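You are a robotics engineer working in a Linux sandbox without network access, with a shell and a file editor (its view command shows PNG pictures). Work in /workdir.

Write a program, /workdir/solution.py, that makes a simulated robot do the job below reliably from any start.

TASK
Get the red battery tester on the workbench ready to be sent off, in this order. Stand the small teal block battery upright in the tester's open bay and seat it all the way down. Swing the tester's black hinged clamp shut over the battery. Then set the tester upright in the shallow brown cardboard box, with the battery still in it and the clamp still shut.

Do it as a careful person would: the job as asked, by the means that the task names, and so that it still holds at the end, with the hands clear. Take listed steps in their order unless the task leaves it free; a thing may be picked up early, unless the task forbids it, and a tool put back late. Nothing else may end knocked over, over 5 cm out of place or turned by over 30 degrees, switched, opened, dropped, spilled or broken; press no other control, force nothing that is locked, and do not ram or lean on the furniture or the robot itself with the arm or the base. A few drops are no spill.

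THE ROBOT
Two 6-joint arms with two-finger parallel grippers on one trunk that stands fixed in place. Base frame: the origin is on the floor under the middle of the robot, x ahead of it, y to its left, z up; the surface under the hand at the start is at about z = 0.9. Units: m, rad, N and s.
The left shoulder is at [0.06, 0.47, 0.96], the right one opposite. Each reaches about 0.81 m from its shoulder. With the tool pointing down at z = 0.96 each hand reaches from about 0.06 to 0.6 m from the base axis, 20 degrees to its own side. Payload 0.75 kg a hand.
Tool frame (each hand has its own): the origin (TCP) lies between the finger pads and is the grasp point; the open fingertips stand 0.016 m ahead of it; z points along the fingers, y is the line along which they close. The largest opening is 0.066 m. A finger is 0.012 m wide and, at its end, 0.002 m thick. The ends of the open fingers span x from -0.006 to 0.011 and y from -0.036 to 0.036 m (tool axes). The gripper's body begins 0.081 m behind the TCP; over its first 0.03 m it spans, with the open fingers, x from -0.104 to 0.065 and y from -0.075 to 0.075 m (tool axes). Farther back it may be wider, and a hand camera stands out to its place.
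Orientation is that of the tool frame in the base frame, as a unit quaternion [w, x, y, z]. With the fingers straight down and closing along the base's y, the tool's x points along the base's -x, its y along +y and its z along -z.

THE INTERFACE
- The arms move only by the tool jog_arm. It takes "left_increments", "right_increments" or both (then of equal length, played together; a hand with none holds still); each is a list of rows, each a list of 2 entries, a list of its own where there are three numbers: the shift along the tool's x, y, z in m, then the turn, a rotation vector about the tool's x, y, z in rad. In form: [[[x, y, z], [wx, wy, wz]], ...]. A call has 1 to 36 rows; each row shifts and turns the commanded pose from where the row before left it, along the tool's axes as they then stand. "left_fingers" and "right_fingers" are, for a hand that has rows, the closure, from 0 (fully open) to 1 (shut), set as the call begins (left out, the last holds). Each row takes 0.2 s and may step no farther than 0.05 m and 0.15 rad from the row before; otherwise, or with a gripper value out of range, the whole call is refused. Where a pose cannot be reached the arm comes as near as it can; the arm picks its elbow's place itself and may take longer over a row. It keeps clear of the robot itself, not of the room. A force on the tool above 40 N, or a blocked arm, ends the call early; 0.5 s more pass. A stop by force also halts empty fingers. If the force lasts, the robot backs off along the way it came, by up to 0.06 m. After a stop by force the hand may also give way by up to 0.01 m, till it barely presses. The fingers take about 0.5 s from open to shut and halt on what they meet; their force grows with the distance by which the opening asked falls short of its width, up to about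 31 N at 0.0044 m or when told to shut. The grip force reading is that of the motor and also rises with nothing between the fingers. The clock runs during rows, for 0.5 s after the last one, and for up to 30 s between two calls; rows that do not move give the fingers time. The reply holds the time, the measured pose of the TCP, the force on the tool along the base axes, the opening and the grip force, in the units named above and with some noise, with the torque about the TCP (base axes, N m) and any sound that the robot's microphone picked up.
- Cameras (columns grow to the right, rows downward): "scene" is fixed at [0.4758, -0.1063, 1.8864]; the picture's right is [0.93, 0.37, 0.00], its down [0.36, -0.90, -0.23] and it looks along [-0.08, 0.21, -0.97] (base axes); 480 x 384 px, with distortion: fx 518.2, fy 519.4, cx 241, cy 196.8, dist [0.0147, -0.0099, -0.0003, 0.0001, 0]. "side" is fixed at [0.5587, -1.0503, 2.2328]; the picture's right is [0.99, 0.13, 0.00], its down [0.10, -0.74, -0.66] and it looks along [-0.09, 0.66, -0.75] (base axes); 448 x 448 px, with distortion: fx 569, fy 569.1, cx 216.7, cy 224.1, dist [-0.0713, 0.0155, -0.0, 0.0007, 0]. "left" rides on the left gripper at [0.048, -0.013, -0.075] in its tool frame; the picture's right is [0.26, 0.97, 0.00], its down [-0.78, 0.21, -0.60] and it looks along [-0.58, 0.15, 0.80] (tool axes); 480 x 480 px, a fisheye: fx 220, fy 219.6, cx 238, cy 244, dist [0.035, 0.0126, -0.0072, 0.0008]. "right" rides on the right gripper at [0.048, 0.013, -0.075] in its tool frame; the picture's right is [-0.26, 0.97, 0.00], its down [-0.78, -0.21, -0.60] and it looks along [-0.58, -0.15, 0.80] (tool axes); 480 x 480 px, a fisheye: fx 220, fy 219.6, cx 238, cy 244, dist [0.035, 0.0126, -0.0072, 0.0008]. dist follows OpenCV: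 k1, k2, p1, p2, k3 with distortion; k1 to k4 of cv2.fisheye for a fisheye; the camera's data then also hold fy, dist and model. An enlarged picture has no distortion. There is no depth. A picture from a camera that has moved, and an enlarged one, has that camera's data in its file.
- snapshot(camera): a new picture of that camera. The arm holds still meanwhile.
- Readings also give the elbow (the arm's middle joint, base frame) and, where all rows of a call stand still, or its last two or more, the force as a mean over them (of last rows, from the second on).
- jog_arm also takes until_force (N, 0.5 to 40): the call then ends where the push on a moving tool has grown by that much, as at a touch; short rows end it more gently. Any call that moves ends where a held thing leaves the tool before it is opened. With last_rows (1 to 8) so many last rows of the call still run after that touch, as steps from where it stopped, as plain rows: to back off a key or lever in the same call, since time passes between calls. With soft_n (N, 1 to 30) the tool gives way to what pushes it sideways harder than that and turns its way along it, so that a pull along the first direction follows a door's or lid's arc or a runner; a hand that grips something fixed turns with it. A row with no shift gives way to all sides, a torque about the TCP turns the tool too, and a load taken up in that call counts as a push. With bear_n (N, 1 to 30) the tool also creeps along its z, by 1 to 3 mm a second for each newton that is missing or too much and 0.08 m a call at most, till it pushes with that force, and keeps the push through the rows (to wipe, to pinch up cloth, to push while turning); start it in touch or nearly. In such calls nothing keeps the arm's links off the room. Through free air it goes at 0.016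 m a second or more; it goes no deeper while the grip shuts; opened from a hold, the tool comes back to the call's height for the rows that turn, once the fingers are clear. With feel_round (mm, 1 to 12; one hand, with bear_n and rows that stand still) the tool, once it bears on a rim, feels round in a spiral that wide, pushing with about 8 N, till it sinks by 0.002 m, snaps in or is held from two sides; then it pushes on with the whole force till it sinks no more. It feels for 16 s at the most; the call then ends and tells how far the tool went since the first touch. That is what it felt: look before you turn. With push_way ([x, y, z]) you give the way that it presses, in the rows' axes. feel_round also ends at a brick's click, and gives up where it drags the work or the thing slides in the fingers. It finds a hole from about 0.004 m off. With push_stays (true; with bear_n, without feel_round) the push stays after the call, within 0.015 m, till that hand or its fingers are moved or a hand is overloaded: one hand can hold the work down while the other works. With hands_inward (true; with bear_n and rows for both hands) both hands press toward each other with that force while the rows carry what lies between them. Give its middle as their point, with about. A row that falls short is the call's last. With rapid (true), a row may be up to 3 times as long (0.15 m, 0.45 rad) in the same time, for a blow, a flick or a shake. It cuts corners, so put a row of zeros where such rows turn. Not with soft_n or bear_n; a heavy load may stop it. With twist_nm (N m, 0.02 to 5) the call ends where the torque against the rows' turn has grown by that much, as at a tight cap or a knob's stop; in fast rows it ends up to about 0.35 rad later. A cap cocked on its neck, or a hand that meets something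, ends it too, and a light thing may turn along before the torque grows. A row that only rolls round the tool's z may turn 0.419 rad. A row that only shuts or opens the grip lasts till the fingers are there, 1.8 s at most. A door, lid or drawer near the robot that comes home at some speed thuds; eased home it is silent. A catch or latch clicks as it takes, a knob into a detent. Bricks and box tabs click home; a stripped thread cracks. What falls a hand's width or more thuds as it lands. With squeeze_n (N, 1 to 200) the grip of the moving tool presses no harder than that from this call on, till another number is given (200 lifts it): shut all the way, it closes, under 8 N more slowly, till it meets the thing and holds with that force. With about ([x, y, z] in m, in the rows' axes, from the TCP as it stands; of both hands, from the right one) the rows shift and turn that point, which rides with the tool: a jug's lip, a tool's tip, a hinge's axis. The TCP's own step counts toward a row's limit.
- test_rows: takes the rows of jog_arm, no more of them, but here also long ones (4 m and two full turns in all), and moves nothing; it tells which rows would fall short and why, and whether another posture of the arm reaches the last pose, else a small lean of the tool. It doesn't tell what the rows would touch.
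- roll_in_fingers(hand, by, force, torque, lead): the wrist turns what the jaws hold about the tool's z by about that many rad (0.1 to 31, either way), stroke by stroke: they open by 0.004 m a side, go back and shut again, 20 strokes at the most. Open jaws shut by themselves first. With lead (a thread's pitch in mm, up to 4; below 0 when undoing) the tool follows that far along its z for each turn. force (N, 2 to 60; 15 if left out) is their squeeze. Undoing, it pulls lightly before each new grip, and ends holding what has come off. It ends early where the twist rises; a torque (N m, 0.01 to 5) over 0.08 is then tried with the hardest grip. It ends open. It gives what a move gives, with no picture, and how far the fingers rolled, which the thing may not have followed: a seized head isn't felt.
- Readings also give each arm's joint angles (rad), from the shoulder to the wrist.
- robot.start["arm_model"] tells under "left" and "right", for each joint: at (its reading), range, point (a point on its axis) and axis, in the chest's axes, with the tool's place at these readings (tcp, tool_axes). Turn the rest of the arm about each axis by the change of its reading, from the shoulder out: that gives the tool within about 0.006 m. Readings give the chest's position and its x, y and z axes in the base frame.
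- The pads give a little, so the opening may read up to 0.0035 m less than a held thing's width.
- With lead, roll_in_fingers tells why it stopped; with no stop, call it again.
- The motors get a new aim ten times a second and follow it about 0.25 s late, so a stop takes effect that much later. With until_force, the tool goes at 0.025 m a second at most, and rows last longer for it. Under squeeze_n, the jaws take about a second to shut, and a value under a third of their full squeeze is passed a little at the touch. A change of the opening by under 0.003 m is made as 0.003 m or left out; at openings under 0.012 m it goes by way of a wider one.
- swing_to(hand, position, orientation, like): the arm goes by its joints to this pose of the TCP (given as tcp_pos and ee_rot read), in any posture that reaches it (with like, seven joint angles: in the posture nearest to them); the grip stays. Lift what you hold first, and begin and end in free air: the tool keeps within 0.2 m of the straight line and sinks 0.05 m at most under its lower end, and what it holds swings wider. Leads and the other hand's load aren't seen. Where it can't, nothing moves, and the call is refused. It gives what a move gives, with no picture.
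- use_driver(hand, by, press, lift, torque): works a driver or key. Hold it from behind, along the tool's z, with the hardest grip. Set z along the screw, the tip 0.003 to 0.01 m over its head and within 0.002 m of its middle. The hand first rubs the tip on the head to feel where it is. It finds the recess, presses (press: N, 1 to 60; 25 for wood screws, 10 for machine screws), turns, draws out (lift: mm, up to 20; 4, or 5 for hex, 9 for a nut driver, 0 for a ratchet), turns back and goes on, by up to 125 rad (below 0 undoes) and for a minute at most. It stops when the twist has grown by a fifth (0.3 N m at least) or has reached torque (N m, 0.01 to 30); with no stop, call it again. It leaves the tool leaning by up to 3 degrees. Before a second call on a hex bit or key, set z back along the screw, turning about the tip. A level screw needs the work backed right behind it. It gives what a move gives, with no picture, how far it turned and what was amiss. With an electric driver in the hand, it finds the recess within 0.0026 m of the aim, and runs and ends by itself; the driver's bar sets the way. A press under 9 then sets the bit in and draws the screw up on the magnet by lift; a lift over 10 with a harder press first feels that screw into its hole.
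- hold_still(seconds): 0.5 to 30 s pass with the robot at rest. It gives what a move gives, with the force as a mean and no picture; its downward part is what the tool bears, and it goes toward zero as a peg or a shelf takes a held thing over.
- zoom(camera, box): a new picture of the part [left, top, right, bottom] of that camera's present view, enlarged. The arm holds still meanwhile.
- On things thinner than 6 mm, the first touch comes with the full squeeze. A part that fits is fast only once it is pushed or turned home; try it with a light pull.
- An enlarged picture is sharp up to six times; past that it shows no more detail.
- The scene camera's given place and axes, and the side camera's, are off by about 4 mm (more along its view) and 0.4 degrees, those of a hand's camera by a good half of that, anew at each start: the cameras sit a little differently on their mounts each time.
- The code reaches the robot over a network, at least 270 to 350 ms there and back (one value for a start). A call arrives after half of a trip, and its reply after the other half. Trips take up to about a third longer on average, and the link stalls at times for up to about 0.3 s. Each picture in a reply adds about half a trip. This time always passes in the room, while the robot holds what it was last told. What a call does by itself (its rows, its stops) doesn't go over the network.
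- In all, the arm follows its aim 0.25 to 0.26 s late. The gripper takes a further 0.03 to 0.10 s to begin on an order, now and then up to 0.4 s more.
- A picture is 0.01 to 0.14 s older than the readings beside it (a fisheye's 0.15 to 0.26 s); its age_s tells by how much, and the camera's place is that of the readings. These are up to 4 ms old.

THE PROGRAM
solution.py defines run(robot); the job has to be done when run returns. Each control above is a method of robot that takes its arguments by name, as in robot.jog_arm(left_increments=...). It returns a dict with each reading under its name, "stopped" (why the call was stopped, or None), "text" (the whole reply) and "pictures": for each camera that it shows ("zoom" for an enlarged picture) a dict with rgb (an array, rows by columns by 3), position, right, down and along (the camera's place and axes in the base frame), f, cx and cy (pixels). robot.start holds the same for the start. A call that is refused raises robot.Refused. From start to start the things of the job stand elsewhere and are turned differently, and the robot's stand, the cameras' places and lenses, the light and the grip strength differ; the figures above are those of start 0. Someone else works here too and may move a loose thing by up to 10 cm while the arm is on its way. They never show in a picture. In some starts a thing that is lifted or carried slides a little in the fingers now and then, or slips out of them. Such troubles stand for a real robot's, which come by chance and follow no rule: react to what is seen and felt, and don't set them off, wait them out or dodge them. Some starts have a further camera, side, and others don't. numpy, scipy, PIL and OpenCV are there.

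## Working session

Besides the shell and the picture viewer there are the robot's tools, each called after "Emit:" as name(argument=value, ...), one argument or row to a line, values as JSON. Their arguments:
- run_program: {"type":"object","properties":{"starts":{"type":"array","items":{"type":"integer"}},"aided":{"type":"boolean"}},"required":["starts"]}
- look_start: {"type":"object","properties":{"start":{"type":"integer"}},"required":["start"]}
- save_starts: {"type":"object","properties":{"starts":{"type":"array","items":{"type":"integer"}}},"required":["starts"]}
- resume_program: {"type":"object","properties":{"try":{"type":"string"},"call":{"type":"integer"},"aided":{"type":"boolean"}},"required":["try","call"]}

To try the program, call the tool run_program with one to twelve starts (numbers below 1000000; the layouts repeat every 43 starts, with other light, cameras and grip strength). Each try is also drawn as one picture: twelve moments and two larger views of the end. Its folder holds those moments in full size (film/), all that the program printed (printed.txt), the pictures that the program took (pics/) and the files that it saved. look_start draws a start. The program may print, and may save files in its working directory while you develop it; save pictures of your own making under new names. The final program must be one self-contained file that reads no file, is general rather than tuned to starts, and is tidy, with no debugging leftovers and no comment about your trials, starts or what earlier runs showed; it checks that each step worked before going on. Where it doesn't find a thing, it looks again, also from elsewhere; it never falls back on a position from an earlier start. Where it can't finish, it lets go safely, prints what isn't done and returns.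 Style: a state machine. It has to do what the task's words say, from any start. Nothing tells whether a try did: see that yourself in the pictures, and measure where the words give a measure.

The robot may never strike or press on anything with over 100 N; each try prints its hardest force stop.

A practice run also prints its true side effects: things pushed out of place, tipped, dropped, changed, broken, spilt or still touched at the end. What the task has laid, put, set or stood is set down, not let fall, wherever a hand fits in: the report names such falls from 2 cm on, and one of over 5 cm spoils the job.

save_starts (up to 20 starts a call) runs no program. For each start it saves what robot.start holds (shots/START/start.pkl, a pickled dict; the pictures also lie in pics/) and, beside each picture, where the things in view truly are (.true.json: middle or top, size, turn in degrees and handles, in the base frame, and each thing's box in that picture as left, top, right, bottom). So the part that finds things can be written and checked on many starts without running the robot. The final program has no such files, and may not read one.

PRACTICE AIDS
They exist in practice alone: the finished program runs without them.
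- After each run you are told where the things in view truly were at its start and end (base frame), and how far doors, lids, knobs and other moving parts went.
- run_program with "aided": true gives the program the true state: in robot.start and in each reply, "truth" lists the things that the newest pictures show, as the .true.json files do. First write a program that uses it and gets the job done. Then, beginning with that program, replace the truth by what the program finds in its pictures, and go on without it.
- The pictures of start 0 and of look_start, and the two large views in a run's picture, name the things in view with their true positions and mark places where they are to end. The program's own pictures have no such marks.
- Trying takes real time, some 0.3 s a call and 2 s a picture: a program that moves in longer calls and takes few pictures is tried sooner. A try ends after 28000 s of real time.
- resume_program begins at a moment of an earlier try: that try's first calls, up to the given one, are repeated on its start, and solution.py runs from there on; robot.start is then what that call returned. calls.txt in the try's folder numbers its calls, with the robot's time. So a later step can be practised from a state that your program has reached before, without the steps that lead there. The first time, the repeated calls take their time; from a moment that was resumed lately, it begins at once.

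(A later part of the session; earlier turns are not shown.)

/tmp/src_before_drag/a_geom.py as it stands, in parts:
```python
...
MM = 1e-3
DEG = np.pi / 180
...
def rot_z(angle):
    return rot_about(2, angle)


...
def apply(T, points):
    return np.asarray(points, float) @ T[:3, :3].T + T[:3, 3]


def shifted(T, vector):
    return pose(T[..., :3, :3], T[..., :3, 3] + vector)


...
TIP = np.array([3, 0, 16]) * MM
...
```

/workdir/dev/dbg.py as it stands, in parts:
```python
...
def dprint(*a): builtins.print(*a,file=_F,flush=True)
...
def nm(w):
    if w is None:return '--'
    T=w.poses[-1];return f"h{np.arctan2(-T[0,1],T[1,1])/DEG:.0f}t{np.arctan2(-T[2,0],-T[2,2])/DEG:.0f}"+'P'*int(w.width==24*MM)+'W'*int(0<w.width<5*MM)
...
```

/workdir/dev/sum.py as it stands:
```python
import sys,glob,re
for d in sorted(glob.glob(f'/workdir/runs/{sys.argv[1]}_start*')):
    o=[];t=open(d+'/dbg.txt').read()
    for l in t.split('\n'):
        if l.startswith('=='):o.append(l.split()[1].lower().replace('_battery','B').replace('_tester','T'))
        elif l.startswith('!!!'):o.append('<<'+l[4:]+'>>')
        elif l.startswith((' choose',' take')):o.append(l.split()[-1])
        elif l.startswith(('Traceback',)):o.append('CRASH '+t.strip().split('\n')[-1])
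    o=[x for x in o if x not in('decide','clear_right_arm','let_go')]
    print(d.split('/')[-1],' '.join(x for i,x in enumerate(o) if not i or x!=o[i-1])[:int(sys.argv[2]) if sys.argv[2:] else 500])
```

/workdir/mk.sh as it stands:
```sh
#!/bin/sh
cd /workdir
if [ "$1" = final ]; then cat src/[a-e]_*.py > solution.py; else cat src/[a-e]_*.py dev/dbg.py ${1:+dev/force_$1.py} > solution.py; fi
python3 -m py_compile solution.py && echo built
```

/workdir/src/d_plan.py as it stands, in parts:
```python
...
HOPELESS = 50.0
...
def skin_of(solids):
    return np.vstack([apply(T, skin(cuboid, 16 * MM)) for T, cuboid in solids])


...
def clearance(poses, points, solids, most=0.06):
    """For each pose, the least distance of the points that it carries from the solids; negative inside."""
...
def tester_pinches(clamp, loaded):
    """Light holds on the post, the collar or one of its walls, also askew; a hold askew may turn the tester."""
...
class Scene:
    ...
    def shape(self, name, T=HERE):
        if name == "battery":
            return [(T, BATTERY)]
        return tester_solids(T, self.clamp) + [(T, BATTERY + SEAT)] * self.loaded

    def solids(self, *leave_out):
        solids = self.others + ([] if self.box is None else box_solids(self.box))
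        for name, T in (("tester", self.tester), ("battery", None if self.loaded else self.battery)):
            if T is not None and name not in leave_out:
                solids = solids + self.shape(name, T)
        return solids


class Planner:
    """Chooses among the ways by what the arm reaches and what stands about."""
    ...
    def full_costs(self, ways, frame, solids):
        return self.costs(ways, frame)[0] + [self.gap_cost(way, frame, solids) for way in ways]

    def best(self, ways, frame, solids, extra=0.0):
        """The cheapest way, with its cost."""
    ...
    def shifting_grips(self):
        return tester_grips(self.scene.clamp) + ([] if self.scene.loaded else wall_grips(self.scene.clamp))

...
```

```bash
cd /workdir; python3 dev/sum.py 045 1500; for s in 13 31 28 1; do echo "--- $s"; awk '/^ drag/{print} /== DRAG/{f=1} /== SURVEY/{f=0} f' runs/045_start$s/dbg.txt | grep -v -E "search_tester" | cut -c1-150; done
```

```text
045_start1 survey <<FORCED drag>> drag survey shift h-0t50 <<the arm stopped short (stopped in row 6 (left hand): the held thing left the tool; the commanded pose is now the measured one)>> survey shift h-0t50 inspect takeB h90t30 seatB <<the arm stopped short (stopped in row 6 (left hand): the held thing left the tool; the commanded pose is now the measured one)>> survey shift h-0t110 shift h-0t50 <<the arm stopped short (stopped in row 8 (left hand): the held thing left the tool; the commanded pose is now the measured one)>> survey shift h180t90 shift h180t50 <<the battery is not seen where it was>> survey shift h-0t-70 shift h180t50 takeB h90t20 seatB inspect shut_clamp h180t30 inspect takeT h-90t50P boxT inspect withdraw
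045_start13 survey <<FORCED drag>> drag survey takeB h-0t40 seatB inspect shut_clamp h-20t45 inspect shift h-0t50 inspect takeT h-90t50P boxT inspect withdraw
045_start28 survey <<FORCED drag>> drag survey shift h-90t30 takeB h-0t40 seatB inspect drag survey shift h-0t50 inspect shut_clamp h-0t45 inspect takeT h-90t50P boxT <<the arm stopped short (stopped in row 6 (left hand): the held thing left the tool; the commanded pose is now the measured one)>> survey takeT h-90t53P boxT inspect withdraw
045_start31 survey <<FORCED drag>> drag survey shift h90t-0 takeB h90t30 seatB inspect shut_clamp h160t60 inspect shift h90t25 inspect takeT h-90t47P boxT inspect withdraw
--- 13
 drag h-0t55 [0.033  0.029  0.0399] [-0.02    0.0347 -0.    ]
== DRAG T(629,141,0.0 y16 l0.0) B(408,184,0.0 y-70 l0.0) cl115 loadedFalse dq[-0 -0 -0 2 -2 6] off[-2 2 -0]
   .17 t38 n14 p[602 164 76] e[-0 0 -4] q[-5 1]15 s63 F22 op66/0 t[625 140 39]17/0 a[405 181 24]-71/0 cl115  
   refit_tester #18 0.82 0.82 338 (630,141,1.1 y17 l0.5)
   .19 t41 n5 p[623 169 64] e[-1 -1 -0] q[-1 -6]18 s54 F23 op66/0 t[625 140 39]17/0 a[405 181 24]-71/0 cl115  
   .20 t42 n1 p[624 170 63] e[0 -0 -2] q[30 -22]14 s55 F19 op66/0 t[625 140 39]17/0 a[405 181 24]-71/0 cl115  
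   refit_tester #21 0.78 0.78 281 (630,141,0.9 y17 l0.5)
   .22 t46 n5 p[642 177 53] e[1 1 1] q[-2 -1]11 s47 F26 op66/0 t[625 140 39]17/0 a[405 181 24]-71/0 cl115  
   .23 t50 n8 p[644 176 53] e[3 -0 1] q[5 -12]11 s46 F6 op41/4 t[625 139 39]16/0 a[405 181 24]-71/0 cl115  
   .24 t53 n10 p[621 209 51] e[-3 -1 -2] q[40 -25]18 s82 F24 op41/3 t[603 172 39]16/0 a[405 181 24]-71/0 cl115  
   .25 t55 n4 p[621 211 49] e[-3 1 -3] q[37 -16]16 s84 F20 op64/0 t[603 172 39]16/0 a[405 181 24]-71/0 cl115  
   .26 t58 n8 p[582 201 87] e[0 2 -1] q[37 -11]7 s98 F22 op64/0 t[603 172 39]16/0 a[405 181 24]-71/0 cl115  
--- 31
 drag h90t40 [0.034  0.02   0.0389] [-0.0364  0.0166 -0.    ]
== DRAG T(650,200,0.0 y-151 l0.0) B(478,198,0.0 y99 l0.0) cl115 loadedFalse dq[0 -0 0 -1 1 -5] off[1 1 0]
   .18 t43 n19 p[611 205 90] e[0 4 -2] q[-8 -4]8 s63 F7 op66/0 t[652 197 39]-151/0 a[480 195 24]101/0 cl115  
   refit_tester #19 0.89 0.89 423 (651,200,1.4 y-151 l0.2)
   .20 t46 n5 p[620 184 72] e[0 -1 2] q[-9 8]4 s54 F9 op66/0 t[652 197 39]-151/0 a[480 195 24]101/0 cl115  
   refit_tester #21 0.87 0.87 368 (650,200,-0.3 y-151 l0.3)
   .22 t48 n5 p[627 173 50] e[1 -0 -3] q[-5 11]3 s48 F26 op66/0 t[652 197 39]-151/0 a[480 195 24]101/0 cl115  
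   .23 t52 n8 p[628 173 50] e[1 -1 -3] q[-4 11]6 s48 F17 op40/3 t[653 197 39]-150/0 a[480 195 24]101/0 cl115  
   .24 t55 n11 p[590 188 49] e[-1 -1 -1] q[37 -13]15 s85 F24 op40/4 t[616 211 39]-152/0 a[480 195 24]101/0 cl115  
   .25 t57 n4 p[589 188 49] e[-2 -1 -1] q[32 -5]9 s87 F19 op64/0 t[622 215 39]-151/0 a[480 195 24]101/0 cl115  
   .26 t59 n8 p[575 217 94] e[0 -0 -3] q[39 -6]15 s93 F18 op64/0 t[622 215 39]-151/0 a[480 195 24]101/0 cl115  
--- 28
 drag h-0t45 [0.04   0.011  0.0412] [ 0.0015  0.04   -0.    ]
== DRAG T(618,119,0.0 y-14 l0.0) B(507,134,0.0 y97 l0.0) cl115 loadedFalse dq[-0 -0 -0 2 -1 1] off[2 1 -0]
   .16 t34 n8 p[617 131 89] e[0 -1 -1] q[-0 -2]14 s60 F23 op20/0 t[611 123 39]-15/0 a[501 135 24]95/0 cl115  
   refit_tester #17 0.85 0.85 295 (617,116,0.6 y-15 l0.5)
   .18 t36 n5 p[636 125 70] e[-1 -1 -0] q[-1 0]11 s51 F16 op20/0 t[611 123 39]-15/0 a[501 135 24]95/0 cl115  
   refit_tester #19 0.80 0.80 220 (619,119,-0.0 y-15 l0.2)
   .20 t40 n5 p[651 123 53] e[-0 1 -1] q[-1 4]11 s41 F30 op20/0 t[611 123 39]-15/0 a[501 135 24]95/0 cl115  
   .21 t43 n8 p[652 124 54] e[1 2 -1] q[3 -5]11 s40 F20 op4/5 t[612 125 39]-15/0 a[501 135 24]95/0 cl115  
   .22 t46 n10 p[652 160 52] e[-2 -4 -1] q[38 -17]13 s61 F28 op4/5 t[611 162 39]-15/0 a[501 135 24]95/0 cl115  
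   .23 t48 n4 p[652 161 53] e[-2 -2 -1] q[37 -16]12 s61 F22 op20/0 t[611 162 39]-15/0 a[501 135 24]95/0 cl115  
   .24 t50 n8 p[619 173 97] e[1 3 -1] q[35 -7]13 s81 F22 op20/0 t[611 163 39]-15/0 a[501 135 24]95/0 cl115  
== DRAG T(622,167,0.0 y-12 l0.0) BNone cl115 loadedTrue dq[-1 0 -1 3 -1 -0] off[2 0 -0]
   .97 t173 n7 p[620 196 89] e[-2 -0 -2] q[-6 -2]14 s74 F8 op66/0 t[614 170 39]-12/0 a[654 185 54]-12/0 cl115  
   refit_tester #98 0.84 0.84 327 (622,166,-0.2 y-12 l0.1)
   .99 t176 n5 p[640 190 73] e[2 -1 3] q[-3 1]16 s63 F24 op66/0 t[614 170 39]-12/0 a[654 185 54]-12/0 cl115  
   .100 t177 n1 p[640 192 67] e[1 1 -3] q[24 -7]7 s65 F21 op66/0 t[614 170 39]-12/0 a[654 185 54]-12/0 cl115  
   .101 t178 n1 p[638 191 66] e[-1 -0 -3] q[33 12]3 s65 F8 op66/0 t[614 170 39]-12/0 a[654 185 54]-12/0 cl115  
   .102 t179 n1 p[639 192 70] e[1 1 0] q[32 12]4 s64 F10 op66/0 t[614 170 39]-12/0 a[654 185 54]-12/0 cl115  
   refit_tester #103 0.81 0.81 259 (622,165,-0.7 y-12 l0.6)
   .104 t181 n5 p[650 186 55] e[-2 -2 2] q[-5 6]14 s57 F24 op66/0 t[614 170 39]-12/0 a[654 185 54]-12/0 cl115  
   .105 t182 n1 p[653 187 52] e[1 -1 -1] q[0 -16]17 s57 F5 op66/0 t[614 170 39]-12/0 a[654 185 54]-12/0 cl115  
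   .106 t187 n8 p[653 189 49] e[1 2 -4] q[0 -4]10 s59 F5 op41/4 t[614 171 39]-12/0 a[655 186 54]-11/0 cl115  
   .107 t190 n10 p[615 178 49] e[0 0 -0] q[35 -5]6 s85 F26 op41/4 t[576 160 39]-12/0 a[617 175 54]-12/0 cl115  
   .108 t192 n4 p[614 177 50] e[-1 -1 0] q[32 -1]7 s86 F13 op64/0 t[576 160 39]-12/0 a[616 175 54]-12/0 cl115  
   .109 t194 n8 p[583 183 101] e[1 -1 3] q[29 -3]6 s98 F20 op64/0 t[576 160 39]-12/0 a[616 175 54]-12/0 cl115  
--- 1
 drag h-0t50 [0.033  0.029  0.0396] [-0.0342  0.0208 -0.    ]
== DRAG T(584,151,0.0 y37 l0.0) B(442,316,0.0 y-139 l0.0) cl115 loadedFalse dq[1 -0 -0 -0 4 -4] off[2 -4 1]
   .18 t40 n17 p[552 162 85] e[-2 -3 1] q[-10 10]10 s49 F26 op66/0 t[597 159 39]36/0 a[455 323 24]-139/0 cl115  
   refit_tester #19 0.84 0.84 353 (585,150,0.7 y36 l0.4)
   .20 t42 n6 p[573 177 64] e[1 0 -2] q[-5 3]14 s49 F25 op66/0 t[597 159 39]36/0 a[455 323 24]-139/0 cl115  
   refit_tester #21 0.81 0.81 288 (586,150,-0.2 y37 l0.4)
   .22 t45 n5 p[586 186 53] e[-0 -1 1] q[-8 -5]9 s50 F9 op66/0 t[597 159 39]36/0 a[455 323 24]-139/0 cl115  
   .23 t49 n8 p[586 187 50] e[0 -0 -2] q[-4 -3]9 s51 F4 op41/4 t[597 159 39]36/0 a[455 323 24]-139/0 cl115  
   .24 t52 n10 p[553 207 51] e[0 -0 0] q[33 -6]6 s88 F25 op41/5 t[563 180 39]36/0 a[455 323 24]-139/0 cl115  
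   .25 t54 n4 p[552 207 50] e[-0 -1 0] q[32 -3]6 s89 F23 op64/0 t[563 180 39]36/0 a[455 323 24]-139/0 cl115  
   .26 t56 n8 p[522 185 92] e[1 0 -0] q[33 9]6 s82 F10 op64/0 t[563 180 39]36/0 a[455 323 24]-139/0 cl115  
```

```bash
cd /workdir; cat > dev/force_far.py <<'EOF'
_dr=Planner.drag
def _dr2(s,steps):
    if not hasattr(s,'forced'):
        s.forced=1;dprint('!!! FORCED far');sc=s.scene;now,solids=sc.tester,sc.solids('tester')
        P=tester_pinches(sc.clamp,False);pc=s.full_costs(P,now,solids);pts=skin_of(sc.shape('tester'));G=s.shifting_grips()
        for L in(.1,.09,.08,.07):
            for a in(0,15,-15,30,-30,45):
                pull=L*rot_z(a*DEG)[:,0];T=shifted(now,pull)
                if clearance([shifted(now,pull/2),T],pts,solids).min()<8*MM or s.best(G,T,solids)[1]<HOPELESS:continue
                w,c=s.best(P,T,solids,pc)
                if c<HOPELESS:dprint(' drag',nm(w),apply(w.poses[-1],TIP),pull);return w,pull
    r=_dr(s,steps)
    if r:dprint(' drag',nm(r[0]),apply(r[0].poses[-1],TIP),r[1])
    return r
Planner.drag=_dr2
EOF
./mk.sh far
```

```text
built
```

Emit:
run_program(
  starts=[56,74,71,44,51],
  aided=true,
)

```text
start 56: the program ran to its end; ended at 383 s after 194 calls; force stops 0; side effects: none; picture: runs/046_start56/film.png
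truly, at the start (base frame, m): block battery middle [0.405, 0.181, 0.924], turned -71.0 degrees; battery tester bay top [0.65, 0.174, 0.93], turned -73.0 degrees; battery tester contact clamp middle [0.639, 0.212, 1.016], turned to 115.0 degrees (shut 0.0, open 115.0); battery tester middle [0.625, 0.14, 0.939], turned 17.0 degrees; ornament box top [0.555, -0.08, 0.904], turned 0.0 degrees; empty can middle [0.4, -0.5, 0.961], turned -90.0 degrees; pool water tester read button middle [0.537, 0.4, 0.943], slid to -0.0 (shut 0.0, open 0.004); battery tester test button middle [0.664, 0.129, 0.938], slid to -0.0 (shut 0.0, open 0.004); ornament box middle [0.555, -0.08, 0.93], turned 0.0 degrees; pool water tester middle [0.6, 0.4, 0.922], turned -90.0 degrees; pool water tester light cap middle [0.637, 0.4, 0.973], turned to -0.0 degrees (shut 0.0, open 110.0); test vial middle [0.68, 0.28, 0.931], turned -180.0 degrees
truly, at the end (base frame, m): block battery middle [0.49, -0.055, 0.958], turned 49.0 degrees; battery tester bay top [0.491, -0.057, 0.934], turned -40.0 degrees; battery tester contact clamp middle [0.495, -0.06, 0.988], turned to 1.2 degrees (shut 0.0, open 115.0); battery tester middle [0.488, -0.099, 0.943], turned 50.0 degrees; ornament box top [0.555, -0.08, 0.904], turned 0.0 degrees; empty can middle [0.4, -0.5, 0.961], turned -90.0 degrees; pool water tester read button middle [0.537, 0.4, 0.943], slid to -0.0 (shut 0.0, open 0.004); battery tester test button middle [0.527, -0.087, 0.942], slid to -0.0 (shut 0.0, open 0.004); pool water tester light cap middle [0.637, 0.4, 0.973], turned to -0.0 degrees (shut 0.0, open 110.0)
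truly, parts that move: battery tester contact clamp turns from 0 (shut) to 115 (open) degrees: 115 at the start, 1.2 to 115 on the way, 1.2 at the end; pool water tester read button slides from 0 (shut) to 4 (open) mm: -0 at the start, -0 to -0 on the way, -0 at the end; battery tester test button slides from 0 (shut) to 4 (open) mm: -0 at the start, -0 to -0 on the way, -0 at the end; pool water tester light cap turns from 0 (shut) to 110 (open) degrees: -0 at the start, -0 to -0 on the way, -0 at the end; battery drawer slides from 0 (shut) to 400 (open) mm: 0 at the start, 0 to 0 on the way, 0 at the end; pool test drawer slides from 0 (shut) to 400 (open) mm: 0 at the start, 0 to 0 on the way, 0 at the end; date label printer power switch turns from 0 (shut) to 36 (open) degrees: -0 at the start, -0 to -0 on the way, -0 at the end; date label printer print button slides from 0 (shut) to 4 (open) mm: -0 at the start, -0 to -0 on the way, -0 at the end
Done.

start 74: the program ran to its end; ended at 401 s after 214 calls; force stops 0; side effects: none; picture: runs/046_start74/film.png
truly, at the start (base frame, m): block battery middle [0.48, 0.195, 0.924], turned 101.0 degrees; battery tester bay top [0.635, 0.159, 0.93], turned 119.0 degrees; battery tester contact clamp middle [0.654, 0.124, 1.016], turned to 115.0 degrees (shut 0.0, open 115.0); battery tester middle [0.652, 0.197, 0.939], turned -151.0 degrees; ornament box top [0.55, -0.05, 0.904], turned -180.0 degrees; empty can middle [0.45, -0.45, 0.961], turned -90.0 degrees; battery tester test button middle [0.612, 0.199, 0.938], slid to -0.0 (shut 0.0, open 0.004); ornament box middle [0.55, -0.05, 0.93], turned -180.0 degrees; pool water tester read button middle [0.587, 0.45, 0.943],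 slid to -0.0 (shut 0.0, open 0.004)
truly, at the end (base frame, m): block battery middle [0.485, -0.022, 0.958], turned 50.0 degrees; battery tester bay top [0.487, -0.023, 0.934], turned -41.0 degrees; battery tester contact clamp middle [0.491, -0.027, 0.988], turned to 1.2 degrees (shut 0.0, open 115.0); battery tester middle [0.484, -0.065, 0.943], turned 49.0 degrees; ornament box top [0.55, -0.05, 0.904], turned -180.0 degrees; empty can middle [0.45, -0.45, 0.961], turned -90.0 degrees; battery tester test button middle [0.523, -0.054, 0.942], slid to -0.0 (shut 0.0, open 0.004); ornament box middle [0.55, -0.05, 0.93], turned -180.0 degrees; pool water tester read button middle [0.587, 0.45, 0.943], slid to -0.0 (shut 0.0, open 0.004)
truly, parts that move: battery tester contact clamp turns from 0 (shut) to 115 (open) degrees: 115 at the start, 1 to 115 on the way, 1.2 at the end; battery tester test button slides from 0 (shut) to 4 (open) mm: -0 at the start, -0 to -0 on the way, -0 at the end; pool water tester read button slides from 0 (shut) to 4 (open) mm: -0 at the start, -0 to -0 on the way, -0 at the end; pool water tester light cap turns from 0 (shut) to 110 (open) degrees: -0 at the start, -0 to -0 on the way, -0 at the end; battery drawer slides from 0 (shut) to 400 (open) mm: 0 at the start, 0 to 0 on the way, 0 at the end; pool test drawer slides from 0 (shut) to 400 (open) mm: 0 at the start, 0 to 0 on the way, 0 at the end; date label printer power switch turns from 0 (shut) to 36 (open) degrees: -0 at the start, -0 to -0 on the way, -0 at the end; date label printer print button slides from 0 (shut) to 4 (open) mm: -0 at the start, -0 to -0 on the way, -0 at the end
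Done.

start 71: the program ran to its end; ended at 511 s after 241 calls; force stops 0; side effects: none; picture: runs/046_start71/film.png
truly, at the start (base frame, m): block battery middle [0.501, 0.135, 0.924], turned 95.0 degrees; battery tester bay top [0.65, 0.138, 0.93], turned -105.0 degrees; battery tester contact clamp middle [0.661, 0.177, 1.016], turned to 115.0 degrees (shut 0.0, open 115.0); battery tester middle [0.611, 0.123, 0.939], turned -15.0 degrees; ornament box top [0.574, -0.125, 0.904], turned -6.0 degrees; ornament box middle [0.574, -0.125, 0.93], turned -6.0 degrees; pool water tester read button middle [0.587, 0.35, 0.943], slid to -0.0 (shut 0.0, open 0.004); battery tester test button middle [0.638, 0.093, 0.938], slid to -0.0 (shut 0.0, open 0.004)
truly, at the end (base frame, m): block battery middle [0.503, -0.092, 0.958], turned 43.0 degrees; battery tester bay top [0.504, -0.092, 0.934], turned -47.0 degrees; battery tester contact clamp middle [0.507, -0.095, 0.988], turned to 1.1 degrees (shut 0.0, open 115.0); battery tester middle [0.496, -0.133, 0.943], turned 43.0 degrees; ornament box top [0.574, -0.125, 0.904], turned -6.0 degrees; empty can middle [0.45, -0.55, 0.961], turned -90.0 degrees; pool water tester read button middle [0.587, 0.35, 0.943], slid to -0.0 (shut 0.0, open 0.004)
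truly, parts that move: battery tester contact clamp turns from 0 (shut) to 115 (open) degrees: 115 at the start, 1.1 to 115 on the way, 1.1 at the end; pool water tester read button slides from 0 (shut) to 4 (open) mm: -0 at the start, -0 to -0 on the way, -0 at the end; battery tester test button slides from 0 (shut) to 4 (open) mm: -0 at the start, -0 to -0 on the way, -0 at the end; pool water tester light cap turns from 0 (shut) to 110 (open) degrees: -0 at the start, -0 to -0 on the way, -0 at the end; battery drawer slides from 0 (shut) to 400 (open) mm: 0 at the start, 0 to 0 on the way, 0 at the end; pool test drawer slides from 0 (shut) to 400 (open) mm: 0 at the start, 0 to 0 on the way, 0 at the end; date label printer power switch turns from 0 (shut) to 36 (open) degrees: -0 at the start, -0 to -0 on the way, -0 at the end; date label printer print button slides from 0 (shut) to 4 (open) mm: -0 at the start, -0 to -0 on the way, -0 at the end
Done.

start 44: the program ran to its end; ended at 446 s after 214 calls; force stops 0; side effects: none; picture: runs/046_start44/film.png
truly, at the start (base frame, m): block battery middle [0.455, 0.323, 0.924], turned -139.0 degrees; battery tester bay top [0.61, 0.199, 0.93], turned -54.0 degrees; battery tester contact clamp middle [0.586, 0.232, 1.016], turned to 115.0 degrees (shut 0.0, open 115.0); battery tester middle [0.597, 0.159, 0.939], turned 36.0 degrees; ornament box top [0.58, -0.096, 0.904], turned -177.0 degrees; empty can middle [0.4, -0.5, 0.961], turned -90.0 degrees; pool water tester read button middle [0.537, 0.4, 0.943], slid to -0.0 (shut 0.0, open 0.004); pool water tester light cap middle [0.637, 0.4, 0.973], turned to -0.0 degrees (shut 0.0, open 110.0); pool water tester middle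 [0.6, 0.4, 0.922], turned -90.0 degrees; battery tester test button middle [0.637, 0.161, 0.938], slid to -0.0 (shut 0.0, open 0.004)
truly, at the end (base frame, m): block battery middle [0.497, -0.076, 0.958], turned 43.0 degrees; battery tester bay top [0.498, -0.077, 0.934], turned -47.0 degrees; battery tester contact clamp middle [0.502, -0.081, 0.988], turned to 1.2 degrees (shut 0.0, open 115.0); battery tester middle [0.49, -0.118, 0.943], turned 43.0 degrees; ornament box top [0.58, -0.096, 0.904], turned -177.0 degrees; empty can middle [0.4, -0.5, 0.961], turned -90.0 degrees; pool water tester read button middle [0.537, 0.4, 0.943], slid to -0.0 (shut 0.0, open 0.004); pool water tester light cap middle [0.637, 0.4, 0.973], turned to -0.0 degrees (shut 0.0, open 110.0); battery tester test button middle [0.53, -0.111, 0.942], slid to -0.0 (shut 0.0, open 0.004); pool water tester middle [0.6, 0.4, 0.922], turned -90.0 degrees
truly, parts that move: battery tester contact clamp turns from 0 (shut) to 115 (open) degrees: 115 at the start, 1.2 to 115 on the way, 1.2 at the end; pool water tester read button slides from 0 (shut) to 4 (open) mm: -0 at the start, -0 to -0 on the way, -0 at the end; pool water tester light cap turns from 0 (shut) to 110 (open) degrees: -0 at the start, -0 to -0 on the way, -0 at the end; battery tester test button slides from 0 (shut) to 4 (open) mm: -0 at the start, -0 to -0 on the way, -0 at the end; battery drawer slides from 0 (shut) to 400 (open) mm: 0 at the start, 0 to 0 on the way, 0 at the end; bulb drawer slides from 0 (shut) to 400 (open) mm: 0 at the start, 0 to 0 on the way, 0 at the end; pool test drawer slides from 0 (shut) to 400 (open) mm: 0 at the start, 0 to 0 on the way, 0 at the end; date label printer power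 switch turns from 0 (shut) to 36 (open) degrees: -0 at the start, -0 to -0 on the way, -0 at the end
Done.

start 51: the program ran to its end; ended at 373 s after 189 calls; force stops 0; side effects: none; picture: runs/046_start51/film.png
truly, at the start (base frame, m): block battery middle [0.365, 0.186, 0.924], turned 162.0 degrees; battery tester bay top [0.587, 0.099, 0.93], turned 179.0 degrees; battery tester contact clamp middle [0.627, 0.098, 1.016], turned to 115.0 degrees (shut 0.0, open 115.0); battery tester middle [0.563, 0.134, 0.939], turned -91.0 degrees; ornament box top [0.5, -0.1, 0.904], turned 180.0 degrees; ornament box middle [0.5, -0.1, 0.93], turned 180.0 degrees; battery tester test button middle [0.54, 0.1, 0.938], slid to -0.0 (shut 0.0, open 0.004); pool water tester read button middle [0.537, 0.4, 0.943], slid to -0.0 (shut 0.0, open 0.004); pool water tester middle [0.6, 0.4, 0.922], turned -90.0 degrees; pool water tester light cap middle [0.637, 0.4, 0.973], turned to -0.0 degrees (shut 0.0, open 110.0)
truly, at the end (base frame, m): block battery middle [0.431, -0.067, 0.958], turned 48.0 degrees; battery tester bay top [0.432, -0.068, 0.934], turned -41.0 degrees; battery tester contact clamp middle [0.436, -0.071, 0.988], turned to 1.2 degrees (shut 0.0, open 115.0); battery tester middle [0.429, -0.11, 0.943], turned 49.0 degrees; ornament box top [0.5, -0.1, 0.904], turned 180.0 degrees; empty can middle [0.4, -0.5, 0.961], turned -90.0 degrees; pool water tester read button middle [0.537, 0.4, 0.943], slid to -0.0 (shut 0.0, open 0.004); battery tester test button middle [0.468, -0.099, 0.942], slid to -0.0 (shut 0.0, open 0.004); pool water tester light cap middle [0.637, 0.4, 0.973], turned to -0.0 degrees (shut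 0.0, open 110.0); pool water tester middle [0.6, 0.4, 0.922], turned -90.0 degrees; ornament box middle [0.5, -0.1, 0.93], turned 180.0 degrees
truly, parts that move: battery tester contact clamp turns from 0 (shut) to 115 (open) degrees: 115 at the start, 1.2 to 115 on the way, 1.2 at the end; battery tester test button slides from 0 (shut) to 4 (open) mm: -0 at the start, -0 to -0 on the way, -0 at the end; pool water tester read button slides from 0 (shut) to 4 (open) mm: -0 at the start, -0 to -0 on the way, -0 at the end; pool water tester light cap turns from 0 (shut) to 110 (open) degrees: -0 at the start, -0 to -0 on the way, -0 at the end; battery drawer slides from 0 (shut) to 400 (open) mm: 0 at the start, 0 to 0 on the way, 0 at the end; pool test drawer slides from 0 (shut) to 400 (open) mm: 0 at the start, 0 to 0 on the way, 0 at the end; date label printer power switch turns from 0 (shut) to 36 (open) degrees: -0 at the start, -0 to -0 on the way, -0 at the end; date label printer print button slides from 0 (shut) to 4 (open) mm: -0 at the start, -0 to -0 on the way, -0 at the end
Done.
```

```bash
cd /workdir; cat mk.sh; wc -l src/*.py; python3 dev/sum.py 046 1500
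```

```text
#!/bin/sh
cd /workdir
if [ "$1" = final ]; then cat src/[a-e]_*.py > solution.py; else cat src/[a-e]_*.py dev/dbg.py ${1:+dev/force_$1.py} > solution.py; fi
python3 -m py_compile solution.py && echo built
   183 src/a_geom.py
   632 src/b_pic.py
   271 src/c_arm.py
   477 src/d_plan.py
   577 src/e_job.py
  2140 total
046_start44 survey <<FORCED far>> drag survey drag survey shift h-0t50 <<the tester has moved>> survey drag survey shift h-0t45 inspect takeB h90t25 seatB inspect shut_clamp h180t45 inspect takeT h-90t47P boxT inspect withdraw
046_start51 survey <<FORCED far>> drag survey drag survey shift h90t45 inspect takeB h90t25 seatB inspect shut_clamp h-0t45 inspect shift h90t20 inspect takeT h-90t50P boxT inspect withdraw
046_start56 survey <<FORCED far>> drag survey drag survey shift h-0t50 inspect takeB h90t25 seatB inspect shut_clamp h20t45 inspect shift h90t20 inspect takeT h-90t50P boxT inspect withdraw
046_start71 survey <<FORCED far>> drag survey <<the tester is hard to get at>> survey drag survey shift h-0t55 inspect shift h-90t53P inspect shift h180t30 takeB h90t15 seatB inspect shut_clamp h-0t30 inspect takeT h-90t53P boxT inspect withdraw
046_start74 survey <<FORCED far>> drag survey drag survey shift h90t50 inspect shift h90t-30 takeB h90t30 seatB inspect shut_clamp h180t45 inspect shift h90t25 inspect takeT h-90t47P boxT inspect withdraw
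```

```bash
cd /workdir; ./mk.sh final; awk 'length>120{print FILENAME": "FNR}' solution.py; python3 -m pyflakes solution.py 2>&1 | head; sed -n 1,420p solution.py
```

```text
built
python3.13: No module named pyflakes
"""Seats the block battery in the tester, shuts the clamp over it and sets the tester in the box.

The left hand does the work. Shapes of the things are fitted to the edges in the cameras' pictures, a planner
picks grips and routes that the arm reaches and that keep clear, and the state machine (Job) checks each step by
sight. After any trouble it lets go safely, surveys the bench anew and goes on from what it finds.
"""

import contextlib
import enum
import functools
import itertools

import cv2
import numpy as np
from scipy.ndimage import map_coordinates
from scipy.optimize import least_squares
from scipy.spatial.transform import Rotation

MM = 1e-3
DEG = np.pi / 180
EYE = np.eye(3)
UP = EYE[2]
HERE = np.eye(4)
BENCH = 0.9


# ---------------------------------------------------------------- geometry

def rot(vector):
    return Rotation.from_rotvec(vector).as_matrix()


def rot_vector(matrix):
    return Rotation.from_matrix(matrix).as_rotvec()


def rot_about(axis, angle):
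    return rot(np.multiply.outer(angle, EYE[axis]))


def rot_z(angle):
    return rot_about(2, angle)


def pose(matrix=EYE, point=(0, 0, 0)):
    out = np.tile(HERE, np.shape(matrix)[:-2] + (1, 1))
    out[..., :3, :3], out[..., :3, 3] = matrix, point
    return out


def flat_pose(x, y, yaw, z=BENCH):
    return pose(rot_z(yaw), (x, y, z))


def inverse(T):
    return pose(T[:3, :3].T, -T[:3, :3].T @ T[:3, 3])


def apply(T, points):
    return np.asarray(points, float) @ T[:3, :3].T + T[:3, 3]


def shifted(T, vector):
    return pose(T[..., :3, :3], T[..., :3, 3] + vector)


def yaw_of(T):
    return np.arctan2(T[..., 1, 0], T[..., 0, 0])


def lean_of(T):
    return np.arccos(np.clip(T[2, 2], -1, 1))


def wrap(angle, period=2 * np.pi):
    return (angle + period / 2) % period - period / 2


def unit(vectors):
    return vectors / (np.linalg.norm(vectors, axis=-1, keepdims=True) + 1e-12)


def dot(a, b):
    return (a * b).sum(-1)


def gap_between(A, B):
    """Distance and angle between two poses."""
    return np.linalg.norm(A[:3, 3] - B[:3, 3]), np.linalg.norm(rot_vector(A[:3, :3].T @ B[:3, :3]))


def block(x0, x1, y0, y1, z0, z1):
    """A cuboid, given in millimetres, as its lowest and highest corner."""
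    return np.array([[x0, y0, z0], [x1, y1, z1]]) * MM


def corners(cuboid):
    return np.array(list(itertools.product(*cuboid.T)))


def grown(cuboid, margin):
    return cuboid + np.array([[-margin], [margin]])


def tool_axes(heading, tilt):
    """Fingers down, leaning by tilt towards heading; the hand camera looks that way too."""
    return rot_z(heading) @ rot([0, -tilt, 0]) @ np.diag([-1.0, 1.0, -1.0])


# ---------------------------------------------------------------- shapes
# Tester frame: origin under the middle of the case, y towards the clamp's post.
# Battery frame: origin under its foot. In both, the plus mark lies towards x.
# A solid is a pose together with a cuboid.

CASE = block(-60, 60, -50, 50, 0, 30)
COLLAR = block(13.8, 54.2, 8.9, 41.1, 30, 43.5)
BAY = block(18, 50, 13, 37, 30, 43.5)
POST = block(22, 46, 43.1, 50, 28, 78.8)
DISPLAY = block(-51.8, 3.6, 8.9, 35.3, 30, 30.6)
BUTTON = block(24, 44, -32, -12, 34.5, 40.5)
LAMPS = [block(-45.4, -34.6, -27.6, -16.8, 30, 30), block(-23.4, -12.6, -27.6, -16.8, 30, 30)]
SEAT = np.array([34, 25, 30]) * MM
HINGE = np.array([34, 53, 85]) * MM
CLAMP_OPEN = 115 * DEG
CLAMP_PLATE = block(-15.5, 15.5, -41, -1.5, -3.5, -0.4)
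CLAMP_TAB = block(-9, 9, -62, -38, -5.5, 3)
CLAMP_CONTACTS = block(-13, 13, -36, -20, -4, -3.5)
BATTERY = block(-12.8, 12.8, -8.1, 8.1, 0, 44.5)
PLUS_LABEL = block(4, 10.5, -8.7, 8.7, 37, 43.5)
TERMINALS = [block(3.2, 9.4, -3.1, 3.1, 44.5, 49.3), block(-10.3, -2.1, -4.1, 4.1, 44.5, 49.3)]
BATTERY_RESTS = [HERE, pose(rot([np.pi / 2, 0, 0]), (0, BATTERY[1, 2] / 2, BATTERY[1, 1])),
                 pose(rot([0, np.pi / 2, 0]), (-BATTERY[1, 2] / 2, 0, BATTERY[1, 0]))]
BOX = block(-210, 210, -140, 140, 0, 60)
BOX_WALL, BOX_FLOOR = 3 * MM, 4 * MM
WIDEST = 66 * MM
TIP = np.array([3, 0, 16]) * MM
GRIPPER_BLOCKS = [block(-22, 24, -76, 76, -103, -75), block(24, 65, -27, 1, -94, -71),
                  block(-114, -50, -24, 24, -142, -95), block(-40, 32, -40, 40, -135, -86),
                  block(-33, 33, -33, 33, -230, -135)]
GRIPPER_CORNERS = np.vstack([corners(part) for part in GRIPPER_BLOCKS[:3]])
FINGER_SECTIONS = np.array([[16, -3, 9, 0, 2], [-9, -10, 16, 1, 12], [-34, -19, 22, 2, 23],
                            [-54, -25, 32, 3, 26], [-75, -19, 22, 4, 26]]) * MM
FINGER_OUTLINE = np.array([[14.3, 10.7, -9], [9.1, -0.1, 16.4], [-0.7, -0.4, 15.5], [-8.9, 1.6, -9]]) * MM


def levelled(T, height):
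    """The battery's pose when it is laid on its lowest face at this height."""
    up = T[2, :3] * (abs(T[2, :3]) == abs(T[2, :3]).max())
    axes = rot(np.cross(T[:3, :3] @ unit(up), UP)) @ T[:3, :3]
    T = pose(axes, apply(T, BATTERY.mean(0)) - axes @ BATTERY.mean(0))
    return shifted(T, (height - apply(T, corners(BATTERY))[:, 2].min()) * UP)


def clamp_frame(angle):
    return pose(rot([-angle, 0, 0]), HINGE)


def clamp_solids(angle, T=HERE):
    return [(T @ clamp_frame(angle), part) for part in (CLAMP_PLATE, CLAMP_TAB)]


def tester_solids(T, clamp):
    return [(T, part) for part in (CASE, COLLAR, POST, BUTTON)] + clamp_solids(clamp, T)


def walls(outer, inner):
    """The four walls between two cuboids."""
    found = []
    for axis, side in itertools.product((0, 1), (0, 1)):
        found.append(outer.copy())
        found[-1][1 - side, axis] = inner[side, axis]
    return found


def box_solids(T):
    return [(T, wall) for wall in walls(BOX, grown(BOX, -BOX_WALL))]


def finger_slices(opening):
    """The corners of the fingers' cross-sections in the tool frame: finger, section, corner."""
    return np.array([[[[x, side * (opening / 2 + y), z] for x in (x0, x1) for y in (y0, y1)]
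                      for z, x0, x1, y0, y1 in FINGER_SECTIONS] for side in (-1, 1)])


# ---------------------------------------------------------------- pictures

class Picture:
    """One picture with its lens; place is the camera's pose in the base frame as far as it is known."""

    def __init__(self, data):
        self.rgb = np.asarray(data["rgb"]).astype(np.float32)
        self.focus = np.array([data["f"], data.get("fy", data["f"])], float)
        self.centre = np.array([data["cx"], data["cy"]], float)
        self.fisheye = data.get("model") == "fisheye"
        self.dist = np.array(data.get("dist", np.zeros(5)), float)
        axes = np.array([data["right"], data["down"], data["along"]], float).T
        self.place = pose(Rotation.from_matrix(axes).as_matrix(), data["position"])
        self.size = np.array(self.rgb.shape[1::-1])
        self.smooth = cv2.GaussianBlur(self.rgb, (0, 0), 0.8)
        self.clear = np.ones(self.rgb.shape[:2], np.uint8)
        self.on_hand = False

    def project(self, points):
        """Pixels of points given in the camera's frame."""
        k = self.dist
        if self.fisheye:
            radius = np.linalg.norm(points[..., :2], axis=-1, keepdims=True) + 1e-12
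            angle = np.minimum(np.arctan2(radius, points[..., 2:]), 1.6)
            plane = points[..., :2] / radius * angle * np.polyval([*k[3::-1], 1], angle ** 2)
        else:
            plane = points[..., :2] / np.maximum(points[..., 2:], 1e-3)
            square = np.minimum((plane ** 2).sum(-1, keepdims=True), 1.5)
            plane = plane * (1 + k[0] * square + k[1] * square ** 2)
        return plane * self.focus + self.centre

    def pixels(self, points):
        """Pixels of points given in the base frame."""
        return self.project(apply(inverse(self.place), points))

    def sample(self, image, pixels, outside=0.0):
        return map_coordinates(image, [pixels[..., 1], pixels[..., 0]], order=1, cval=outside)

    def cover(self, points, margin=0, mask=None):
        """Marks the convex hull of these points of the camera's frame as hiding what is behind."""
        hull = cv2.convexHull(np.clip(self.project(points), -5000, 5000).astype(np.int32))
        mask = self.clear if mask is None else mask
        cv2.fillConvexPoly(mask, hull, 0)
        if margin:
            cv2.polylines(mask, [hull], True, 0, 2 * margin)

    def cover_fingers(self, mount, opening):
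        self.on_hand = True
        for finger in apply(inverse(mount), finger_slices(opening)):
            for near, far in zip(finger[:-1], finger[1:]):
                self.cover(np.vstack([near, far]), int(0.02 * self.focus[0]))

    def top_view(self, image, middle, half, cell, z):
        """The image laid on the level plane at height z; rows follow y and columns x."""
        steps = np.arange(-round(half / cell), round(half / cell) + 1) * cell
        x, y = np.meshgrid(middle[0] + steps, middle[1] + steps)
        where = self.pixels(np.stack([x, y, np.full_like(x, z)], -1)).astype(np.float32)
        return cv2.remap(image.astype(np.float32), where[..., 0], where[..., 1], cv2.INTER_LINEAR), x, y

    def chroma(self):
        """Green against red and blue against green; neither changes much with the light."""
        r, g, b = np.moveaxis(np.log(self.smooth + 6), -1, 0)
        return g - r, b - g

    def red(self):
        green, blue = self.chroma()
        return (green < -0.7) & (blue > 0.45 * green - 0.1)

    def teal(self):
        green, blue = self.chroma()
        return (green > 0.15) & (blue < np.minimum(0.06, 0.6 * green - 0.24))

    def greenish(self):
        """What may be teal in deep shade, under glare or with the bench mirrored in it."""
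        return self.chroma()[0] > -0.1

    def brown(self):
        green, blue = self.chroma()
        return (green > -0.62) & (green < -0.1) & (blue < -0.27)

    def wood(self):
        """What is as deeply brown as most of the brown in the picture; wood seen through glass is paler."""
        green, blue = np.moveaxis(self.smooth[..., 1:], -1, 0) + 1
        brown = self.brown() & (self.clear > 0)
        return brown & (blue < green * np.median((blue / green)[brown]) ** 0.75)

    def blackness(self):
        green, blue = self.chroma()
        return np.clip((green + blue + 0.95) / 0.5, 0, 1) * (green < 0.3) * (self.smooth.max(-1) < 110)

    def darkness(self):
        return -25 * np.log(self.smooth[..., :2].sum(-1) + 20)

    def channels(self):
        """Pictures in which the case, battery, display, rim, lamps, clamp and fingers stand out."""
        r, g, b = np.moveaxis(self.smooth, -1, 0)
        near_teal = cv2.dilate(self.teal.astype(np.uint8), np.ones((9, 9))) > 0
        teal = np.where(near_teal, np.minimum(g - r - 0.8 * np.maximum(b - g, 0), 35), np.nan)
        grey = 25 * np.minimum(sum(self.chroma()), 0)
        return [np.minimum(r - 1.5 * g, 50), teal, g - 0.3 * r, b, grey, grey + 0.6 * self.darkness(), -r / 2]


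RED, TEAL, PALE, SILVER, GREY, BLACK, DARK = range(7)
WORK_MIDDLE = (0.55, 0.17)


# ---------------------------------------------------------------- fitting shapes to edges
# An edge sample is a row: point, direction of the edge, outward direction, channel.

def edge_samples(start, along, length, outward, channel, spacing):
    count = max(2, int(length / spacing))
    points = start + np.outer((np.arange(count) + 0.5) / count * length, along)
    return np.c_[points, np.tile(np.r_[along, outward, channel], (count, 1))]


def outline(cuboid, radius, eye, channel, spacing=3 * MM, glances=(0.0,)):
    """The outline of a cuboid with rounded edges as seen from eye.

    A glossy face loses its colour when it is seen at less than some glancing angle, whose sine lies among
    the glances; only the edges are given that bound the colour at all of them.
    """
    low, high = grown(cuboid, -radius)
    rows = [np.zeros((0, 10))]
    for a, side_b, side_c, turn in itertools.product(range(3), (-1, 1), (-1, 1), (-1, 1)):
        b, c = (a + 1) % 3, (a + 2) % 3
        start = np.where(EYE[b] * side_b + EYE[c] * side_c > 0, high, low)
        ray = (start - eye) * (1 - EYE[a])
        length = np.hypot(np.linalg.norm(ray), (low[a] + high[a]) / 2 - eye[a])
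        ratios = np.minimum((radius + length * np.array(glances)) / (np.linalg.norm(ray) + 1e-9), 1)[:, None]
        normals = turn * np.cross(EYE[a], unit(ray)) * np.sqrt(1 - ratios ** 2) - unit(ray) * ratios
        if (normals[:, [b, c]] * [side_b, side_c] > 0).all():
            rows.append(edge_samples(start + normals[0] * radius, EYE[a], high[a] - low[a], normals[0], channel,
                                     spacing))
    return np.vstack(rows)


def top_edges(cuboid, channel, way=1, spacing=2 * MM):
    rows = []
    for a, side in itertools.product((0, 1), (0, 1)):
        start = cuboid[1].copy()
        start[a], start[1 - a] = cuboid[0, a] + MM, cuboid[side, 1 - a]
        length = cuboid[1, a] - cuboid[0, a] - 2 * MM
        rows.append(edge_samples(start, EYE[a], length, EYE[1 - a] * (2 * side - 1) * way, channel, spacing))
    return np.vstack(rows)


def round_edges(cuboid, eye, channel):
    """The outline, seen from eye, of the upright cylinder that fills the cuboid."""
    middle, outward = cuboid.mean(0), rot(np.outer(np.arange(16) * np.pi / 8, UP))[:, 0]
    points = middle + outward * (cuboid[1] - middle)
    points[:, 2] = np.where(dot(eye - points, outward) > 0, *cuboid[:, 2])
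    return np.c_[points, np.cross(UP, outward), outward, np.full(16, channel)]


def crosses(points, ends, solids):
    """Which of the segments from points to ends pass through one of the solids."""
    hit = np.zeros(len(points), bool)
    for T, (low, high) in solids:
        starts = apply(inverse(T), points)
        rays = apply(inverse(T), ends) - starts + 1e-12
        a, b = (low - starts) / rays, (high - starts) / rays
        enter, leave = np.minimum(a, b).max(1), np.maximum(a, b).min(1)
        hit |= (leave > np.maximum(enter, 2 * MM / np.linalg.norm(rays, axis=1))) & (enter < 1)
    return hit


def unhidden(rows, eye, in_front, behind=()):
    points = rows[:, :3]
    return rows[~crosses(points, eye, in_front) & ~crosses(points, 2 * points - eye, behind)]


def clamp_edges(eye, angle):
    T = clamp_frame(angle)
    eye, rows = apply(inverse(T), eye), []
    for part, other, radius in ((CLAMP_PLATE, CLAMP_TAB, MM), (CLAMP_TAB, CLAMP_PLATE, 2 * MM)):
        rows.append(unhidden(outline(part, radius, eye, BLACK), eye, [(HERE, other)], [(HERE, other)]))
    rows = np.vstack(rows)
    return np.c_[apply(T, rows[:, :3]), rows[:, 3:6] @ T[:3, :3].T, rows[:, 6:9] @ T[:3, :3].T, rows[:, 9]]


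def tester_edges(eye, clamp=None, loaded=False):
    post, collar, button = ([(HERE, part)] for part in (POST, grown(COLLAR, -0.4 * MM), BUTTON))
    edges = unhidden(np.vstack([
        unhidden(outline(CASE, 5 * MM, eye, RED), eye, (), post + collar + button),
        unhidden(outline(POST, 0.5 * MM, eye, RED), eye, (), [(HERE, grown(CASE, MM))] + collar),
        unhidden(top_edges(DISPLAY, PALE), eye, post + collar),
        unhidden(np.vstack([top_edges(COLLAR, SILVER), top_edges(BAY, SILVER, -1)]), eye, post),
        unhidden(np.vstack([round_edges(part, eye, GREY) for part in (BUTTON, *LAMPS)]), eye, post + collar)]),
        eye, [(HERE, BATTERY + SEAT)] * loaded)
    if clamp is None:
        return edges
    grey = [(HERE, part) for part in [COLLAR, DISPLAY, BUTTON] + [BATTERY + SEAT] * loaded]
    return np.vstack([unhidden(edges, eye, clamp_solids(clamp)), unhidden(clamp_edges(eye, clamp), eye, post, grey)])


def battery_edges(eye):
    terminals = [(HERE, grown(part, 0.5 * MM)) for part in TERMINALS]
    return unhidden(outline(BATTERY, 1.5 * MM, eye, TEAL, 1.5 * MM, (0.14, 0.3)), eye, terminals)


def finger_edges(opening):
    """The fingertips' outline as the hand's camera sees it, in the tool's frame."""
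    rows = []
    for side in (-1, 1):
        line = (FINGER_OUTLINE + [0, opening / 2, 0]) * [1, side, 1]
        for a, b, outward, spacing in zip(line, line[1:], ([1, 0, 0.5], UP, [-1, 0, 0.5]), (2, 0.8, 2)):
            rows.append(edge_samples(a + 1.5 * MM * unit(b - a), unit(b - a), np.linalg.norm(b - a) - 3 * MM,
                                     outward, DARK, spacing * MM))
    return np.vstack(rows)


def match_edges(picture, seen, edges, reach):
    """Looks across each visible edge for the step in its channel: edges, pixels, normals, strengths."""
    at = picture.project(apply(seen, edges[:, :3]))
    keep = picture.sample(picture.clear, at) > 0.5
    edges, at = edges[keep], at[keep]
    along = unit(picture.project(apply(seen, edges[:, :3] + 1e-4 * edges[:, 3:6])) - at)
    outward = picture.project(apply(seen, edges[:, :3] + 1e-4 * edges[:, 6:9])) - at
    normal = np.c_[-along[:, 1], along[:, 0]]
    normal *= np.sign((normal * outward).sum(1))[:, None]
    step = max(0.5, reach / 30)
    offsets = np.arange(-reach - 2 * step, reach + 2.01 * step, step)
    grid = (at[:, None, None] + normal[:, None, None] * offsets[:, None, None]
            + along[:, None, None] * np.array([[-1.5], [0], [1.5]]))
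    profile = np.zeros(grid.shape[:2])
    for index, channel in enumerate(picture.channels):
        own = edges[:, 9] == index
        profile[own] = picture.sample(channel, grid[own], np.nan).mean(2)
    outermost = edges[:, 9] <= TEAL
    profile[outermost] = np.fmax.accumulate(profile[outermost, ::-1], 1)[:, ::-1]
    offsets = offsets[1:-1]
    drop = np.nan_to_num(profile[:, :-2] - profile[:, 2:])
    best = np.argmax(drop * np.exp(-0.5 * (offsets / reach) ** 2), 1)
```

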